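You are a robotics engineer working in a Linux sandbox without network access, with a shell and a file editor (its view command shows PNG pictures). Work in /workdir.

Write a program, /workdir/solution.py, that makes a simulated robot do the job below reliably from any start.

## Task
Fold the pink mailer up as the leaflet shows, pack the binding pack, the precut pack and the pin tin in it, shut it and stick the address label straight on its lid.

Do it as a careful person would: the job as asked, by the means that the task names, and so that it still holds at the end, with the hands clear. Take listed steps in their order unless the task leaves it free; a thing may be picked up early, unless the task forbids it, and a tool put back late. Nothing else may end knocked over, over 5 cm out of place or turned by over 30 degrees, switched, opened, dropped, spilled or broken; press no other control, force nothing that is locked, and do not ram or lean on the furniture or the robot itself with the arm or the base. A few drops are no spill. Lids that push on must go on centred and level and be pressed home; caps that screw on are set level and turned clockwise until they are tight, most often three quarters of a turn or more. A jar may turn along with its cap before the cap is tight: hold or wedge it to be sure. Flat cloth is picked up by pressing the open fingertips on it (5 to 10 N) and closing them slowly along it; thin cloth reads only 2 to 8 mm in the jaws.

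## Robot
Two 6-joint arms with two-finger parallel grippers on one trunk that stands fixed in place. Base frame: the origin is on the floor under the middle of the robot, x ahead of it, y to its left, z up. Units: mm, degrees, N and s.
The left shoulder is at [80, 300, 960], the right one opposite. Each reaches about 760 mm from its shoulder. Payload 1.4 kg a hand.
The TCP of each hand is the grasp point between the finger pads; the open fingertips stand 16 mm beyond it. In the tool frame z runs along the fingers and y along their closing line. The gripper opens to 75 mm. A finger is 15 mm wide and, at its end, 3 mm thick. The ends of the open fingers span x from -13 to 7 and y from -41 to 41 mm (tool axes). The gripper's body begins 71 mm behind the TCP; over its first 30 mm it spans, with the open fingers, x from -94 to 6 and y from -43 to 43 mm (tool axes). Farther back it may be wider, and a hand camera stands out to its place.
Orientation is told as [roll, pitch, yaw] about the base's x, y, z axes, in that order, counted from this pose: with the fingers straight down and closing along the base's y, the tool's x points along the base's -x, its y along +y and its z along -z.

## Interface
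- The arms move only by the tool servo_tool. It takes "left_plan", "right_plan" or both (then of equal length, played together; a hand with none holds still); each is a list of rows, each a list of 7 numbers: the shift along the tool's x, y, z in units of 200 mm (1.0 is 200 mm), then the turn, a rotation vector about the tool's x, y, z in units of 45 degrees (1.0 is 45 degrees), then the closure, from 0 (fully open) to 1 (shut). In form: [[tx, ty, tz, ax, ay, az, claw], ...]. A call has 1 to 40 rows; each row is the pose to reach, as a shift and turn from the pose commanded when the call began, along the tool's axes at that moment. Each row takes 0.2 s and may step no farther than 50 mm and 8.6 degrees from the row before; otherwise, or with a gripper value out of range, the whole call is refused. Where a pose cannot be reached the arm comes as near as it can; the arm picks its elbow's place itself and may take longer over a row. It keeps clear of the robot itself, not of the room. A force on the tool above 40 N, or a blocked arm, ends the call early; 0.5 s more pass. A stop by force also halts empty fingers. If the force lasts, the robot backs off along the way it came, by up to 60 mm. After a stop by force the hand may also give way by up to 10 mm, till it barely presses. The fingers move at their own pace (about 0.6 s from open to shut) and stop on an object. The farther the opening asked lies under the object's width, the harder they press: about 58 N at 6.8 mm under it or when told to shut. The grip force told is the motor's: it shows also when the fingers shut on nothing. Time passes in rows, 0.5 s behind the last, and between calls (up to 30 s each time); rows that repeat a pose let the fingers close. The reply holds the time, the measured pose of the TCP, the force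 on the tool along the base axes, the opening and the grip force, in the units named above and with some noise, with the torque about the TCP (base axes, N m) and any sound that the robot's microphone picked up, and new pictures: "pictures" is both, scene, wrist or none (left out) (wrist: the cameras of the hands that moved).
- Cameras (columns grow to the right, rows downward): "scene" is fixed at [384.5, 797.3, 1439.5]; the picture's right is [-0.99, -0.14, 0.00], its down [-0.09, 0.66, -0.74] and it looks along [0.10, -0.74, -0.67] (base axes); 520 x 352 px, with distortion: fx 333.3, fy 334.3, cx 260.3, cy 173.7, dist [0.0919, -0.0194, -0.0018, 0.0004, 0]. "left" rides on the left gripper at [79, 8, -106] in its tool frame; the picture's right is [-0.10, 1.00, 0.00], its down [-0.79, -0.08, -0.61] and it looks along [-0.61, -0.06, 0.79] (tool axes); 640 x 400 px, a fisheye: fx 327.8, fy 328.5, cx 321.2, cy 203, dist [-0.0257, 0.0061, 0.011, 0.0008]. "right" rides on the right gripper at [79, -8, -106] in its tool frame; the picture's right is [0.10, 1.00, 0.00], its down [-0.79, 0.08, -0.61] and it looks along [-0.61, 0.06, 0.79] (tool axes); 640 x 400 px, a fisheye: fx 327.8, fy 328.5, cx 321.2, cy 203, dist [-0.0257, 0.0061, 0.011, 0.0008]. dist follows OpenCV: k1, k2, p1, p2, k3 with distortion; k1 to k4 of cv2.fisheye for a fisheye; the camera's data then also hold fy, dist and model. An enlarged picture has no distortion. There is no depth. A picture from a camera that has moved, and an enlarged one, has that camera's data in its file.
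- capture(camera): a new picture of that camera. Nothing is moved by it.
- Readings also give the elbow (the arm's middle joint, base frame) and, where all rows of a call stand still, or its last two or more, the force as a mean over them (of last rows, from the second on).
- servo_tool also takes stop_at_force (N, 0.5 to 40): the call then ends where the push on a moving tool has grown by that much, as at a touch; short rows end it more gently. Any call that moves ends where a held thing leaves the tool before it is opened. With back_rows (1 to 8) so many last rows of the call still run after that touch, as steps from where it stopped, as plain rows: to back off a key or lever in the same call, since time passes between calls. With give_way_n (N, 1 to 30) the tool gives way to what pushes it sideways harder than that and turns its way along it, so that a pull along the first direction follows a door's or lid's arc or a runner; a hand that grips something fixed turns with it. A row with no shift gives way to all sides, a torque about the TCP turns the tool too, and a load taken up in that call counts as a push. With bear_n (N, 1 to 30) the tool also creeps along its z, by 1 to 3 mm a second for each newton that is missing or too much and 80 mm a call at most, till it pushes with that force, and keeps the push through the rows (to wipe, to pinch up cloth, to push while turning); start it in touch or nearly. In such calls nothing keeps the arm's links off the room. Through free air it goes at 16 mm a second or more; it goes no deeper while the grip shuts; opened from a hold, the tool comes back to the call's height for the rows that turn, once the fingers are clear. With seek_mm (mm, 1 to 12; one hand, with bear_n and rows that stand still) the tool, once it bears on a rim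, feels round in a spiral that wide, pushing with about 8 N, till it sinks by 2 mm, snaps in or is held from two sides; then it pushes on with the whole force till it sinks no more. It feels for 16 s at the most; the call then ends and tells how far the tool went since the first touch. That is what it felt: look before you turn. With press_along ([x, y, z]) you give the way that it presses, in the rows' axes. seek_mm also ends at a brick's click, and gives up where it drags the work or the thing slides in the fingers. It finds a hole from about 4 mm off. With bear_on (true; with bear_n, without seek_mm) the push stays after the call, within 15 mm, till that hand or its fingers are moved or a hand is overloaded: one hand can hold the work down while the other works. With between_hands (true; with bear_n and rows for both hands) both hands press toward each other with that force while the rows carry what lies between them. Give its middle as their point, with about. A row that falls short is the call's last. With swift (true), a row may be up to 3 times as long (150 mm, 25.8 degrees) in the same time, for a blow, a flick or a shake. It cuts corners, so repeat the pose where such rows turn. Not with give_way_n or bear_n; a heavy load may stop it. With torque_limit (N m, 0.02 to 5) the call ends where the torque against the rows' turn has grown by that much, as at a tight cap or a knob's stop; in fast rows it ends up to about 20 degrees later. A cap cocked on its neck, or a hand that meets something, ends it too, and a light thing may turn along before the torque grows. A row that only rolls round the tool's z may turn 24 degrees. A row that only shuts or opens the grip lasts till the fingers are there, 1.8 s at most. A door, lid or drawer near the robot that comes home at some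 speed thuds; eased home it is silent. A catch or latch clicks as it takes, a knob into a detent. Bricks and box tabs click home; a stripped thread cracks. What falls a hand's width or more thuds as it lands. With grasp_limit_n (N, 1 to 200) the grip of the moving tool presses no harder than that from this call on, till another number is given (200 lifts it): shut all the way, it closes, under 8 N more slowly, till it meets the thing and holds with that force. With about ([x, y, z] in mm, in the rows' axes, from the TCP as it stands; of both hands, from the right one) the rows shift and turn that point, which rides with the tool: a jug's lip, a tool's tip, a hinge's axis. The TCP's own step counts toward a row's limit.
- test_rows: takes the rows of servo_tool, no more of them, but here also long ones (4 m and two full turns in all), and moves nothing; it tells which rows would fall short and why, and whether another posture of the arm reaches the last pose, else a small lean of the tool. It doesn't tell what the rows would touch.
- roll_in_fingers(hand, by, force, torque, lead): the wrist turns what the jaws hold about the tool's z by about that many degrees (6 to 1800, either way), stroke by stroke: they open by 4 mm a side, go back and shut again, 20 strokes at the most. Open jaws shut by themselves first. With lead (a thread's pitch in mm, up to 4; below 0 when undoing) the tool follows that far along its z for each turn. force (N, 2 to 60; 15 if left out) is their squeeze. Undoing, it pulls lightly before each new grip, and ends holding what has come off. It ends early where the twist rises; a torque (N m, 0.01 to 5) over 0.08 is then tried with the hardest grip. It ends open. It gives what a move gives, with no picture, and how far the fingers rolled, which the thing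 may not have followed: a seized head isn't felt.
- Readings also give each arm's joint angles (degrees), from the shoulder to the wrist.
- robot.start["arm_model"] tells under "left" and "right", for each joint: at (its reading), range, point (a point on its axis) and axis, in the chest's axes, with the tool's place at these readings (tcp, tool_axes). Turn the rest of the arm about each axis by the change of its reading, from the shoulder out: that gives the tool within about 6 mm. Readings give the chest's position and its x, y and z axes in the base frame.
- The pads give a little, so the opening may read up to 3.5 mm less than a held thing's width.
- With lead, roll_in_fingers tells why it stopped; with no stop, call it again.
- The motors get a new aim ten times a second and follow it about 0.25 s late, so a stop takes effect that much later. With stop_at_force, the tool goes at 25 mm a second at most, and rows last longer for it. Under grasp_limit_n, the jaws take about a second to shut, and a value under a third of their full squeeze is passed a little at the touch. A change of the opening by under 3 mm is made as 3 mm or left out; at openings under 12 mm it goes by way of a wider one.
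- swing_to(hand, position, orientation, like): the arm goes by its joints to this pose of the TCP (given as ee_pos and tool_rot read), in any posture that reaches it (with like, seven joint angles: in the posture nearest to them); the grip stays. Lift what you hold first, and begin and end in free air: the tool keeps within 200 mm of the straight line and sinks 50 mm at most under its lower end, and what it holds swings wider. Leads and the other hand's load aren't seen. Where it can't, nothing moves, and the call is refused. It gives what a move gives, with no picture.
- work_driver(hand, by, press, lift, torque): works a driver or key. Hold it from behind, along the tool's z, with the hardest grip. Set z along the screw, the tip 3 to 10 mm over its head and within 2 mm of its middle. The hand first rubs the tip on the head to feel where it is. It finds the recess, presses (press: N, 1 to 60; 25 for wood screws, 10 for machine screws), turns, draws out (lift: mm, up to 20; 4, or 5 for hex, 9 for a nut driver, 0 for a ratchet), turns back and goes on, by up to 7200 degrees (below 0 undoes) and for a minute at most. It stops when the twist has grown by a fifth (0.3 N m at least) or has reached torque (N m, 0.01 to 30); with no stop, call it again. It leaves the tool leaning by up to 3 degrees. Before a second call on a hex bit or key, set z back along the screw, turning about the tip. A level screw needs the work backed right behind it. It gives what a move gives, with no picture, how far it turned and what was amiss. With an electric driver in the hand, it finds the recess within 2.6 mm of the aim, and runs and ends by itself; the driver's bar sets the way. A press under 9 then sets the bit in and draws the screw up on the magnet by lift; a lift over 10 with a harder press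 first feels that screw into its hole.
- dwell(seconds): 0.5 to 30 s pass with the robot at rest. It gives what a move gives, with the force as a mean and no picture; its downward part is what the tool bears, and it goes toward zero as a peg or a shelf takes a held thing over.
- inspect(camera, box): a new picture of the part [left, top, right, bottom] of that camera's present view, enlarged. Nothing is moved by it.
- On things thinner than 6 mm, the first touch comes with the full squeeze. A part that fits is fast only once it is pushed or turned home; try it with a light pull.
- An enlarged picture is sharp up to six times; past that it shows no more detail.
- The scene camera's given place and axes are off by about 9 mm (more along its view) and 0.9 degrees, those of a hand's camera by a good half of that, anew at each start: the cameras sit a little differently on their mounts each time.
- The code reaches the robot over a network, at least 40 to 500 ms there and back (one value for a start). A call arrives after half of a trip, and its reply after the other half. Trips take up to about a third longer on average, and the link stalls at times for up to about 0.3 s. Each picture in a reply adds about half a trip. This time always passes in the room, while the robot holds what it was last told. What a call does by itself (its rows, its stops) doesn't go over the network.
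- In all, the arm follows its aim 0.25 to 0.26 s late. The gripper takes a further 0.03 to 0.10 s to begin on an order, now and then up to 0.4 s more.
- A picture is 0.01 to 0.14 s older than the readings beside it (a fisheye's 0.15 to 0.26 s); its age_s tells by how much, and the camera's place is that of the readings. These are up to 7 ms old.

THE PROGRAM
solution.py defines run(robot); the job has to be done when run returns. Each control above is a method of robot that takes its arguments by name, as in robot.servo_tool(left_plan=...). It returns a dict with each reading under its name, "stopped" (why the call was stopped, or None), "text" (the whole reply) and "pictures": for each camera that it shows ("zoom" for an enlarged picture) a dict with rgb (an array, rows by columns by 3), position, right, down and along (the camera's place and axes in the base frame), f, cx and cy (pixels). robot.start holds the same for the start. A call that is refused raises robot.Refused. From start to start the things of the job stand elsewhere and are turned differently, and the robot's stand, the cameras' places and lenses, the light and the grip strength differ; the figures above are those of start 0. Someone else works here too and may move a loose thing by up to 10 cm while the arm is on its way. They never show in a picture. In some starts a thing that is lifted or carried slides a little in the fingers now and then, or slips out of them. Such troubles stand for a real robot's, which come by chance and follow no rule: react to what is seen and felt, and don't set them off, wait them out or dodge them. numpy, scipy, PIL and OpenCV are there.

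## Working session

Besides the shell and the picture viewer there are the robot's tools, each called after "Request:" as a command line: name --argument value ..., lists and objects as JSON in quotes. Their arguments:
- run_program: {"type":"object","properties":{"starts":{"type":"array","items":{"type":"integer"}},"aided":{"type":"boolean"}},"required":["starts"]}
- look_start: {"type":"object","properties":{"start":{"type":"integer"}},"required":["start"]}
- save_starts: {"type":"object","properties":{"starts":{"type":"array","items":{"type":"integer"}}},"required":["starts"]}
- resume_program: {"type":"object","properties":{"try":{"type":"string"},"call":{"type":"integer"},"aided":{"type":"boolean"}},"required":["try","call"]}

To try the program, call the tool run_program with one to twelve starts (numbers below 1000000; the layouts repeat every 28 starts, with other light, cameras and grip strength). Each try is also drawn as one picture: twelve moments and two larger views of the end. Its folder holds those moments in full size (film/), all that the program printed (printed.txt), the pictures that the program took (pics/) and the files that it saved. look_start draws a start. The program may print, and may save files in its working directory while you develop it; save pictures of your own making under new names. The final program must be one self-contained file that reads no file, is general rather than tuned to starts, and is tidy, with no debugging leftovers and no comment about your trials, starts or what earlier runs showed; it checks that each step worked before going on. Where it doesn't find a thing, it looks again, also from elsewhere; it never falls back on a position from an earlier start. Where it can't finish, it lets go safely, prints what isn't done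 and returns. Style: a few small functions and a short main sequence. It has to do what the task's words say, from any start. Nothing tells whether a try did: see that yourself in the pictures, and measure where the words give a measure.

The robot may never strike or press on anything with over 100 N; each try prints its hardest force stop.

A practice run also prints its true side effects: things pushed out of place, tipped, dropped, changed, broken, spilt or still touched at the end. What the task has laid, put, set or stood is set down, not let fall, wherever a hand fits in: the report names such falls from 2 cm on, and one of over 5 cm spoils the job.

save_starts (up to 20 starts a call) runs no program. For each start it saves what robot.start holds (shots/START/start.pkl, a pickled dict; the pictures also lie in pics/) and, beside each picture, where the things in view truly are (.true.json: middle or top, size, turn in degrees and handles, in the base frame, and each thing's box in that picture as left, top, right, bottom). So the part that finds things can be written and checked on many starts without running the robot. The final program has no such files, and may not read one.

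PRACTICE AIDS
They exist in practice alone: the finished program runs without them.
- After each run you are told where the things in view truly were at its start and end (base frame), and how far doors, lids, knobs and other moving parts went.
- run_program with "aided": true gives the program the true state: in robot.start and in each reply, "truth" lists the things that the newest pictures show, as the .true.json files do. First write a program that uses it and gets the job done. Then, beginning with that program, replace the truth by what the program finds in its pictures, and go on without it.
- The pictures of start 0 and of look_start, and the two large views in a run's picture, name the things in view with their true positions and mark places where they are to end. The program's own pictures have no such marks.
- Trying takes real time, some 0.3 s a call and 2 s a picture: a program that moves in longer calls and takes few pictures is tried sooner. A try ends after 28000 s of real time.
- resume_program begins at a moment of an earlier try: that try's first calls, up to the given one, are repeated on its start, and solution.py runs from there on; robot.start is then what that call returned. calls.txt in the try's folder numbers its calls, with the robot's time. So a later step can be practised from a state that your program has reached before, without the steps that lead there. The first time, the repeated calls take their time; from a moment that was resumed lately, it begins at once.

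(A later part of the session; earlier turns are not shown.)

```bash
cd /workdir && wc -l final/*.py && cat tools/b.sh && cat tools/ed.py
```

```text
   127 final/a_math.py
   110 final/b_arm.py
   116 final/c_mailer.py
   219 final/d_rig.py
   128 final/dev.py
    93 final/e_view.py
   186 final/f_see.py
   111 final/g_calibrate.py
   151 final/h_bench.py
   132 final/i_poses.py
   103 final/j_plan.py
   184 final/k_packs.py
   302 final/l_walls.py
   134 final/m_lid.py
   136 final/n_label.py
    69 final/z_main.py
  2301 total
#!/bin/bash
# dev build: final parts + harness + overrides
cd /workdir; cat final/[a-z]_*.py final/dev.py "$@" > solution.py; python3 -m pyflakes solution.py 2>/dev/null | head; python3 -c "import solution"
def edit(p,*pairs):
    p='/workdir/final/'+p; s=open(p).read()
    for a,b in zip(pairs[::2],pairs[1::2]):
        assert s.count(a)==1,(p,a,s.count(a))
        s=s.replace(a,b)
    open(p,'w').write(s)
def cut(p,a,b,new):
    p='/workdir/final/'+p; s=open(p).read()
    i=s.index(a); j=s.index(b,i+1) if b else len(s)
    open(p,'w').write(s[:i]+new+s[j:])
```

```bash
cd /workdir && cat final/a_math.py final/b_arm.py final/c_mailer.py
```

```text
"""Folds a flat mailer into a box, packs it, shuts it and labels it.

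Lengths are in mm, angles in degrees and forces in N. A pose is a 4 x 4 matrix. The mailer's own frame has its
origin under the middle of its floor, u to its right and v towards its lid.
"""
import contextlib
import functools
import itertools

import cv2
import numpy as np
from scipy.optimize import least_squares
from scipy.spatial import cKDTree
from scipy.spatial.transform import Rotation

TABLE = 740.0
FEEDER, LID = 75, 62  # the heights of the label's feeder and of the shut box
X, Y, UP = XYZ = np.eye(3)
EYE = np.eye(4)
DOWN = np.diag([-1.0, 1.0, -1.0])


class Failed(Exception):
    """A step did not work."""


# ---------------------------------------------------------------- poses

def vec(*a):
    return np.array(a, float)


def norm(v):
    return np.linalg.norm(v, axis=-1)


def unit(v):
    return np.asarray(v, float) / np.maximum(norm(v), 1e-9)[..., None]


def sin(deg):
    return np.sin(np.radians(deg))


def cos(deg):
    return np.cos(np.radians(deg))


def heading(v):
    return np.degrees(np.arctan2(v[..., 1], v[..., 0]))


def wrapped(deg, period=360):
    return (deg + period / 2) % period - period / 2


def rot(axis, deg):
    x, y, z = axis
    K = np.array([[0, -z, y], [z, 0, -x], [-y, x, 0]])
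    deg = np.asarray(deg, float)[..., None, None]
    return XYZ + sin(deg) * K + (1 - cos(deg)) * (K @ K)


def rotvec(R):
    return np.degrees(Rotation.from_matrix(R).as_rotvec())


def pose(p=(0, 0, 0), R=XYZ):
    p = np.asarray(p, float)
    T = np.zeros(np.broadcast_shapes(p.shape[:-1], R.shape[:-2]) + (4, 4))
    T[..., :3, :3], T[..., :3, 3], T[..., 3, 3] = R, p, 1
    return T


def nudge(x):
    """The pose that shifts by x[:3] and turns by the rotation vector x[3:]."""
    return pose(x[..., :3], Rotation.from_rotvec(np.radians(x[..., 3:6])).as_matrix())


def change(A, B):
    """The nudge that leads from pose A to pose B."""
    D = inv(A) @ B
    return np.concatenate([D[..., :3, 3], rotvec(D[..., :3, :3])], -1)


def inv(T):
    return np.linalg.inv(T)


def apply(T, p):
    p = np.asarray(p, float)
    if p.ndim == 1:
        return T[..., :3, :3] @ p + T[..., :3, 3]
    return p @ np.swapaxes(T[..., :3, :3], -1, -2) + T[..., None, :3, 3]


def about(p, axis, deg):
    R = rot(axis, deg)
    return pose(p - R @ np.asarray(p, float), R)


def lying(x, y, yaw):
    """The pose of a thing on the table."""
    return pose(np.stack(np.broadcast_arrays(x, y, TABLE), -1), rot(UP, yaw))


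def yaw_of(T):
    return heading(T[..., :2, 0])


def between(A, B, t, centre=(0, 0, 0)):
    """Part of the way from A to B, with the given point on a straight line."""
    C = pose(centre)
    return A @ C @ nudge(np.multiply.outer(t, change(A @ C, B @ C))) @ inv(C)


def lifted(T, height):
    return pose(np.multiply.outer(height, UP)) @ T


def backed(T, way):
    return T @ pose(np.multiply.outer(way, -UP))


def grid(*ranges):
    return np.stack(np.meshgrid(*ranges, indexing='ij'), -1).reshape(-1, len(ranges))


# ---------------------------------------------------------------- the arms' geometry

TIP = vec(1, 0, 18)
WRIST = vec(-44, 0, -166.3)
Q_LOW = vec(-148, -88, 2, -88, 2, -118)
Q_HIGH = vec(173, 118, 175, 88, 178, 118)
Q_MIDDLE = vec(35, 35, 90, 45, 90, 0)
STIFFNESS = vec(80, 80, 80, 15, 10, 10)
# Balls (centre, radius) that cover the hand, in the tool frame, and the arm's links, with all joints at zero.
HAND_BALLS = np.array([
    (0, 0, 8, 9), (-20, 0, -30, 18), (-10, 30, -70, 15), (-10, -30, -70, 15), (-85, 32, -68, 14), (-85, -32, -68, 14),
    (-48, 25, -70, 18), (-48, -25, -70, 18), (-44, 0, -110, 29), (82, 0, -120, 22), (35, 0, -112, 12), (*WRIST, 33)])
LINK_BALLS = np.array([
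    (-15, 0, 1543, 28), (-50, 0, 1543, 32), (-50, 0, 1518, 32), (20, 14, 1473, 36), (20, -14, 1473, 36),
    (32, 0, 1420, 30), (46, 0, 1362, 30), (63, 0, 1294, 32), (80, 0, 1224, 42), (80, 0, 1140, 36), (80, 0, 1060, 36)])
BALL_LINKS = [3, 3, 3, 3, 3, 2, 2, 2, 2, 1, 1]
RADII = np.r_[HAND_BALLS[:, 3], LINK_BALLS[:, 3]]


def axes(z, y):
    """The orientation with this z axis and its y axis nearest to y."""
    x = unit(np.cross(y, z))
    return np.column_stack([x, np.cross(unit(z), x), unit(z)])


def lean(towards, tilt, roll=0, rake=0):
    """Fingers that point down, tilted towards a heading, rolled about themselves and raked in their own plane."""
    return rot(UP, towards) @ rot(Y, -np.asarray(tilt)) @ rot(UP, roll) @ DOWN @ rot(Y, -np.asarray(rake))


def at(p, R, point=TIP):
    """The tool pose with orientation R that brings a point of the tool to p."""
    return pose(p - R @ point, R)


def finger(y):
    """The end of the finger whose pad lies at y in the tool frame."""
    return TIP + y * Y


class Arm:
    """Kinematics of one arm; side is 1 for the left and -1 for the right."""

    def __init__(self, side):
        self.side, self.trunk = side, EYE
        self.mount = vec(0, 300 * side, 0)
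        self.points = self.mount + [(60, 0, 919), (80, 0, 960), (80, 0, 1224), (20, 0, 1469), (20, 0, 1543), (20, 0, 1543)]
        self.axes = np.array([-side * UP, Y, Y, Y, -side * X, Y])
        self.tool = pose((64, 133.7 * side, 1543), rot(X, 90 * side))

    def links(self, q):
        turns = [about(p, a, q[..., k]) for k, (p, a) in enumerate(zip(self.points, self.axes))]
        return self.trunk @ np.stack(list(itertools.accumulate(turns, np.matmul)), -3)

    def forward(self, q):
        return self.links(q)[..., 5, :, :] @ self.tool

    def solve(self, T):
        """The joint angles for a tool pose, and their margin to the limits (below 0: out of reach)."""
        T = inv(self.trunk) @ T
        w = apply(T, WRIST) - self.mount - (60, 0, 960)
        turn = heading(w)
        R = rot(UP, -turn) @ T[..., :3, :3]
        pitch = heading(R[..., [2, 0], 2])
        out = np.hypot(w[..., 0], w[..., 1]) - 20 - 74 * sin(pitch)
        up = w[..., 2] - 74 * cos(pitch)
        span, upper, fore, crook = np.hypot(out, up), 264.0, 252.24, 13.76
        bend = np.degrees(np.arccos(np.clip((span ** 2 - upper ** 2 - fore ** 2) / (2 * upper * fore), -1, 1)))
        shoulder = np.degrees(np.arctan2(out, up) - np.arctan2(fore * sin(bend), upper + fore * cos(bend)))
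        swivel = np.degrees(np.arccos(np.clip(-self.side * R[..., 1, 2], -1, 1)))
        roll = self.side * heading((rot(Y, -pitch) @ R)[..., 0, :2])
        q = np.stack([-self.side * turn, shoulder, bend + crook, wrapped(pitch - shoulder - bend - crook), swivel, roll], -1)
        return q, np.minimum(self.margin(q), (upper + fore - 6 - span) / 2)

    def margin(self, q):
        return np.minimum(q - Q_LOW, Q_HIGH - q).min(-1)

    def balls(self, q):
        links = self.links(q)
        centres = np.c_[LINK_BALLS[:, :3] + self.mount, np.ones(len(LINK_BALLS))]
        arm = (links[..., BALL_LINKS, :3, :] @ centres[:, :, None])[..., 0]
        return np.concatenate([apply(links[..., 5, :, :] @ self.tool, HAND_BALLS[:, :3]), arm], -2)

    def jacobian(self, q, point):
        """How a point of the tool moves with each joint, in mm per radian."""
        links = self.links(q)
        axis = (links[:, :3, :3] @ self.axes[:, :, None])[..., 0]
        origin = (links[:, :3, :3] @ self.points[:, :, None])[..., 0] + links[:, :3, 3]
        return np.cross(axis, apply(links[5] @ self.tool, point) - origin)

    def loaded(self, T, force, point=TIP):
        """The pose to aim at so that the soft arm, with its tool at T, pushes with this force."""
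        q = self.solve(T)[0]
        return self.forward(q + np.degrees(self.jacobian(q, point) @ force / 1000 / STIFFNESS))

    def compliance(self, T, point):
        J = self.jacobian(self.solve(T)[0], point)
        return J.T @ (J / STIFFNESS[:, None]) / 1000


def stand_gap(shapes):
    """How far the arm stays from the robot's stand: a slab, with a post under each end."""
    x, y, z = np.moveaxis(shapes, -1, 0)
    return (np.hypot(np.maximum(x - 160, 0), np.maximum(z - 875, np.maximum(815 - z, 0) * (abs(y) < 320))) - RADII).min((-1, -2))


def arm_gap(a, b):
    return (norm(a[..., :, None, :] - b[..., None, :, :]) - RADII[:, None] - RADII).min((-1, -2, -3))


# ---------------------------------------------------------------- the mailer

def mirrored(half):
    return half + [(-u, v) for u, v in half[::-1] if u]


def cut_pattern():
    """name -> (parent, point on the crease, way the panel lies from it, outline), as the blank lies flat."""
    panels = {
        'floor': (None, (0, 0), (0, 1), mirrored([(93.3, -58.5), (93.3, 58.5)])),
        'front': ('floor', (0, -58.5), (0, -1), mirrored([(0, -109.3), (7, -112.5), (10.2, -119.7), (90.6, -119.7), (91, -58.5)])),
        'back': ('floor', (0, 58.5), (0, 1), mirrored([(91, 58.5), (90.6, 120.5)])),
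        'lid': ('back', (0, 120.5), (0, 1), mirrored([(85, 120.5), (85, 235.1)])),
        'tuck': ('lid', (0, 235.1), (0, 1), mirrored([(81, 235.1), (80.5, 273.6), (75.6, 283.6), (64.9, 291.2)]))}
    ear = [(91, 60.5), (139, 59.8), (144.8, 64.2), (144.7, 102.5), (120.3, 116.2), (91, 118.4)]
    wing = [(85, 121.5), (102.2, 127.3), (116.2, 138.5), (130.9, 157.3), (138.7, 172.6), (138.4, 211.2), (85, 230)]
    for side, s in (('left ', -1), ('right ', 1)):
        for name, parent, crease, outline in (
                ('outer', 'floor', 93.3, [(93.3, -59.2), (155.4, -59.2), (155.4, 59.2), (93.3, 59.2)]),
                ('top', side + 'outer', 155.4, [(155.4, -56.3), (160.1, -56.3), (160.1, 56.3), (155.4, 56.3)]),
                ('inner', side + 'top', 160.1, [(160.1, -56.1), (220, -53.2), (220, 53.2), (160.1, 56.1)]),
                ('front ear', 'front', 91, [(u, -v) for u, v in ear]),
                ('back ear', 'back', 91, ear),
                ('wing', 'lid', 85, wing)):
            panels[side + name] = (parent, (s * crease, 0), (s, 0), [(s * u, v) for u, v in outline])
    return panels


def panel_map():
    """The index of the panel at each half millimetre of the blank, -1 beside it."""
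    image = np.full((1200, 1200), -1, np.int16)
    for k, panel in enumerate(PANELS.values()):
        cv2.fillPoly(image, [np.int32(np.round(2 * np.array(panel[3]) + 600))], k)
    return image


def panel_at(p):
    cell = np.clip(np.round(2 * p[..., :2] + 600), 0, 1199).astype(int)
    return PANEL_MAP[cell[..., 1], cell[..., 0]]


def rim_points(spacing=5):
    """Points along all panels' edges: their panel, their place and the way out of the panel."""
    rows = []
    for k, panel in enumerate(PANELS.values()):
        corners = np.array(panel[3], float)
        turning = np.sign(cv2.contourArea(np.float32(corners), True))
        for a, b in zip(corners, np.roll(corners, -1, 0)):
            n = int(norm(b - a) / spacing)
            out = turning * unit((b - a)[::-1] * (1, -1))
            rows += [(k, *(a + (b - a) * (i + 0.5) / n), 1, *out, 0) for i in range(n)]
    rows = np.array(rows)
    return rows[:, 0].astype(int), rows[:, 1:4], rows[:, 4:]


def folded(angles):
    """Where each panel's flat points go, in the mailer's frame, when the creases stand at these angles."""
    frames = {None: EYE}
    for name, (parent, point, (u, v), _) in PANELS.items():
        frames[name] = frames[parent] @ about((*point, 1), (v, -u, 0), angles.get(name, 0))
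    return np.array([frames[name] for name in PANELS])


def placed(frames, panel, points):
    return np.einsum('nij,nj->ni', frames[panel, :3, :3], points) + frames[panel, :3, 3]


def panel_frame(name, angles):
    return folded(angles)[NAMES.index(name)]


def surface(angles):
    return placed(folded(angles), panel_at(SURFACE), SURFACE)


PANELS = cut_pattern()
NAMES = list(PANELS)
PANEL_MAP = panel_map()
RIM_PANEL, RIM, RIM_OUT = rim_points()
SURFACE = np.vstack([grid(np.arange(-216, 217, 12), np.arange(-114, 292, 12), [1]), (RIM - 1.5 * RIM_OUT)[::3]])
SURFACE = SURFACE[panel_at(SURFACE) >= 0]
HEART = vec(0, 55, 0)


class Crease:
    """A crease, in the mailer's frame; angles count from the flat flap towards the side it folds to."""

    def __init__(self, name, along, angles):
        parent, point, (u, v), _ = PANELS[name]
        F = panel_frame(parent, angles)
        self.origin = apply(F, vec(*point, 1) + along * vec(abs(v), abs(u), 0))
        self.flat, self.normal = F[:3, :3] @ (u, v, 0), F[:3, 2]

    def way(self, angle):
        return self.flat * cos(angle) + self.normal * sin(angle)

    def point(self, out, up):
        return self.origin + self.flat * out + self.normal * up

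    def arc(self, angle, radius, behind=0):
        return self.origin + self.way(angle) * radius - self.way(angle + 90) * behind


class Mailer:
    """What is known of the mailer: its pose, its creases' angles, and how far off these may be."""

    def __init__(self, M):
        self.M, self.angles, self.doubts = M, dict.fromkeys(NAMES[1:], 0.0), {}

    def expect(self, angles, doubt):
        self.angles, self.doubts = self.angles | angles, self.doubts | dict.fromkeys(angles, doubt)

    def points(self):
        return apply(self.M, surface(self.angles))
```

```bash
cd /workdir && cat final/d_rig.py
```

```text
# ---------------------------------------------------------------- moving the hands

class Hand(Arm):
    """One arm with its gripper. Poses are true ones; its flaws tell how they differ from the motors' readings."""

    def __init__(self, rig, name, side):
        super().__init__(side)
        self.rig, self.name = rig, name
        self.motors, self.flaws = Arm(side), np.zeros(18)
        self.aim, self.gap = self.reading(), self.opening()
        self.camera = inv(self.aim) @ camera_pose(rig.reply['pictures'][name])
        self.hold, self.grip, self.load = None, EYE, None

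    @property
    def other(self):
        return self.rig.hand(-self.side)

    def reading(self):
        turn = Rotation.from_euler('xyz', self.rig.reply[self.name + '_tool_rot'], degrees=True)
        return pose(self.rig.reply[self.name + '_ee_pos'], turn.as_matrix() @ DOWN)

    def opening(self):
        return self.rig.reply[self.name + '_finger_gap']

    def joints(self, motor_pose=None):
        q = self.motors.solve(self.reading() if motor_pose is None else motor_pose)[0]
        return q + slack(q, self.flaws)

    def motor_joints(self, q):
        return q - slack(q - slack(q, self.flaws), self.flaws)

    def margin(self, q):
        return self.motors.margin(self.motor_joints(q))

    def shapes(self, q):
        """The arm's balls as they truly lie, and as the robot, which keeps clear of itself, believes them to."""
        return np.stack([self.balls(q), self.motors.balls(self.motor_joints(q))], -3)

    def room(self, q, gap, things, load=0):
        """How far the arm and its load stay from the table and from a tree of points, and how far from the stand."""
        fingers = [(0, y, z) for y in (gap / 2 + 2, -gap / 2 - 2) for z in (10, -20)] + [(-45, 0, -35), (0, 0, 10)]
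        shapes, radii = self.shapes(q), np.r_[RADII[1:], 7, 12, 7, 12, 20, load or -99]
        centres = np.concatenate([shapes[..., 0, 1:, :], apply(self.forward(q), fingers)], -2)
        away = np.minimum(things.query(centres, distance_upper_bound=150)[0], 150)
        return (centres[..., 2] - TABLE - radii).min(-1), (away - radii).min(-1), stand_gap(shapes)

    def pose(self):
        return self.forward(self.joints())

    def target(self):
        return self.forward(self.joints(self.aim))

    def motor_pose(self, T):
        q, margin = self.solve(T)
        if margin < -4:
            raise Failed(f'the {self.name} hand cannot reach its work')
        return self.motors.forward(self.motor_joints(q))

    def move(self, *stops, **options):
        return self.rig.move({self: stops}, **options)

    def set_gap(self, gap, hold=2, **options):
        return self.move((self.target(), gap), hold=hold, **options)

    def pinch(self, force):
        """Shuts the fingers where they are; returns the thickness of what they hold."""
        self.set_gap(0, hold=6, grasp_limit_n=force)
        return self.opening()

    def settle(self):
        """Tells the robot the aimed pose outright, so that small steps do not add up to an error."""
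        turn = Rotation.from_matrix(self.aim[:3, :3] @ DOWN).as_euler('xyz', degrees=True)
        try:
            self.rig.call('swing_to', hand=self.name, position=self.aim[:3, 3].tolist(), orientation=turn.tolist())
        except self.rig.robot.Refused:
            pass

    def steer(self, stops, frame=EYE, push=None, limit=4, within=99, point=TIP, **options):
        """Follows stops (pose, gap, directions); the push along the directions grows until the tool keeps up."""
        push = np.zeros(len(stops[0][2])) if push is None else push
        for T, gap, ways in stops:
            for _ in range(4):
                F = frame() if callable(frame) else frame
                D = np.asarray(ways) @ F[:3, :3].T
                self.move((self.loaded(F @ T, push @ D, point), gap), **options)
                lag = D @ (apply(F @ T, point) - apply(self.pose(), point))
                push = push + 0.7 * np.linalg.solve(D @ self.compliance(F @ T, point) @ D.T, lag)
                push *= min(1, limit / (norm(push) + 1e-9))
                if norm(lag) < within:
                    break
        return push

    def reach(self, T, within=2, **options):
        self.steer([(T, self.gap, XYZ)], limit=3, within=within, hold=1, **options)

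    def travel(self, T, gap=None, load=0):
        """Goes through free air to T, round whatever is in the way; load is the radius of what the hand carries."""
        gap = self.gap if gap is None else gap
        postures = find_route(self, self.joints(self.aim), self.solve(T)[0], max(gap, self.gap), load)
        self.move(*[(P, gap) for P in self.forward(postures[1:-1])], (T, gap), step=45, careful=load > 0)
        self.settle()

    def rest(self):
        T = at((70, 540 * self.side, 955), lean(88 * self.side, 0))
        if norm(change(self.target(), T)) > 30:
            self.travel(T)


def slack(q, flaws):
    return flaws[:6] + flaws[12:] * np.radians(q - Q_MIDDLE)


class Rig:
    """The robot, and what it knows of its workplace."""

    def __init__(self, robot):
        self.robot, self.reply, self.heard = robot, robot.start, ''
        self.hands = self.left, self.right = Hand(self, 'left', 1), Hand(self, 'right', -1)
        self.scene = View(robot.start['pictures']['scene'])
        self.scene_flaws, self.trunk_flaws = np.zeros(6), np.zeros(3)
        self.tints, self.sightings = {}, []
        self.box = self.bench = None
        self.packs, self.places = new_packs(), {}

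    def hand(self, side):
        return self.left if side > 0 else self.right

    def loose_packs(self):
        return [pack for pack in self.packs if pack.T is not None]

    def things(self, *but):
        """A tree of points on all that stands in the hands' way."""
        known = [self.box, self.bench, *self.loose_packs()]
        points = np.vstack([(0, 0, 0)] + [thing.points() for thing in known if thing and thing not in but])
        return cKDTree(points[abs(points[:, 2] - TABLE) > 5])

    def call(self, tool, **arguments):
        reply = getattr(self.robot, tool)(**arguments)
        if 'left_ee_pos' in reply:
            self.reply = reply
        self.heard += reply.get('heard') or ''
        return reply

    def wait(self, seconds):
        self.call('dwell', seconds=seconds)

    def move(self, paths, step=25, hold=0, careful=False, **options):
        """Moves hands together along their stops, each a pose or (pose, gap); careful: a lost hold is a failure."""
        ends = {}
        for hand, stops in paths.items():
            stops = [s if isinstance(s, tuple) else (s, hand.gap) for s in stops]
            ends[hand] = [(hand.motor_pose(T), gap) for T, gap in stops]
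        rows = in_rows(ends, step, hold)
        for _ in range(40):
            count = self.play({hand: r[:40] for hand, r in rows.items()}, options)
            lost = self.reply['stopped']
            if lost:
                kept = {hand: [(hand.aim, hand.gap)] * len(next(iter(rows.values()))) for hand in self.hands}
                for hand in self.hands:
                    hand.aim = hand.reading()
                if careful or 'held thing' not in lost:
                    raise Failed(lost)
                rows = in_rows({hand: r[count - 1:] for hand, r in (kept | rows).items()}, 45, 0)
            else:
                rows = {hand: r[count:] for hand, r in rows.items()}
            if not all(rows.values()):
                return

    def play(self, rows, options):
        """Plays up to 40 rows; returns how many were begun."""
        plans = {}
        for hand, stops in rows.items():
            steps = change(hand.aim, np.array([T for T, _ in stops])) / (200, 200, 200, 45, 45, 45)
            plans[hand.name + '_plan'] = np.c_[steps, [np.clip(1 - gap / 75, 0, 1) for _, gap in stops]].tolist()
            hand.aim, hand.gap = stops[-1]
        reply = self.call('servo_tool', **plans, **options)
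        for hand in rows:
            if any(key.startswith(hand.name + ' hand out of reach') for key in reply):
                hand.aim = hand.reading()
                raise Failed(f'the {hand.name} hand fell short of its way')
        words = (reply['stopped'] or '').split()
        return int(words[words.index('row') + 1].rstrip(':')) if 'row' in words else len(stops)


def in_rows(ends, step, hold):
    """Cuts the hands' stops into rows that are short enough for the robot."""
    starts = {hand: [(hand.aim, hand.gap)] + stops[:-1] for hand, stops in ends.items()}
    legs = {hand: change(*(np.array([T for T, _ in stops]) for stops in (starts[hand], ends[hand]))) for hand in ends}
    turn = 8.4 if step > 40 else 7
    counts = np.max([np.maximum(norm(d[:, :3]) / step, norm(d[:, 3:]) / turn) for d in legs.values()], 0).astype(int) + 1
    rows = {hand: [(T @ nudge(d * i / n), gap + (last - gap) * i / n)
                   for (T, gap), (_, last), d, n in zip(starts[hand], ends[hand], legs[hand], counts) for i in range(1, n + 1)]
            for hand in ends}
    return {hand: r + r[-1:] * hold for hand, r in rows.items()}


def find_route(hand, first, last, gap, load):
    """Postures that lead from one to another, clear of the table, what is on it, the stand and the other arm."""
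    things, other = hand.rig.things(), hand.other.shapes(hand.other.joints())

    def judge(vias):
        ends = [first, *np.clip(vias, Q_LOW + 8, Q_HIGH - 8).reshape(-1, 6), last]
        q = np.vstack([first] + [np.linspace(a, b, int(abs(b - a).max() / 3.5) + 2)[1:] for a, b in zip(ends, ends[1:])])
        room, tool = np.min([*hand.room(q, gap, things, load), arm_gap(hand.shapes(q), other)], 0), hand.forward(q)
        wanted = np.minimum(*(room[k] + 0.2 * norm(tool[:, :3, 3] - tool[k, :3, 3]) for k in (0, -1)))
        return (room - np.minimum(wanted, 25)).min(), q

    drawn, chance = vec(0, -22, 8, 10, 0, 0), np.random.default_rng(0)
    plain = [np.empty((0, 6)), [first + drawn, last + drawn], [first + drawn], [last + drawn]]
    wider = ([q + k * drawn + chance.normal(0, 5 * k, 6) * (1, 0.6, 1.5, 2, 2, 2) for q in (first, last)]
             for k in np.linspace(0.5, 3, 150))
    best = (-np.inf, None)
    for vias in itertools.chain(plain, wider):
        best = max(best, judge(np.array(vias)), key=lambda route: route[0])
        if best[0] > -4:
            break
    return best[1]
```

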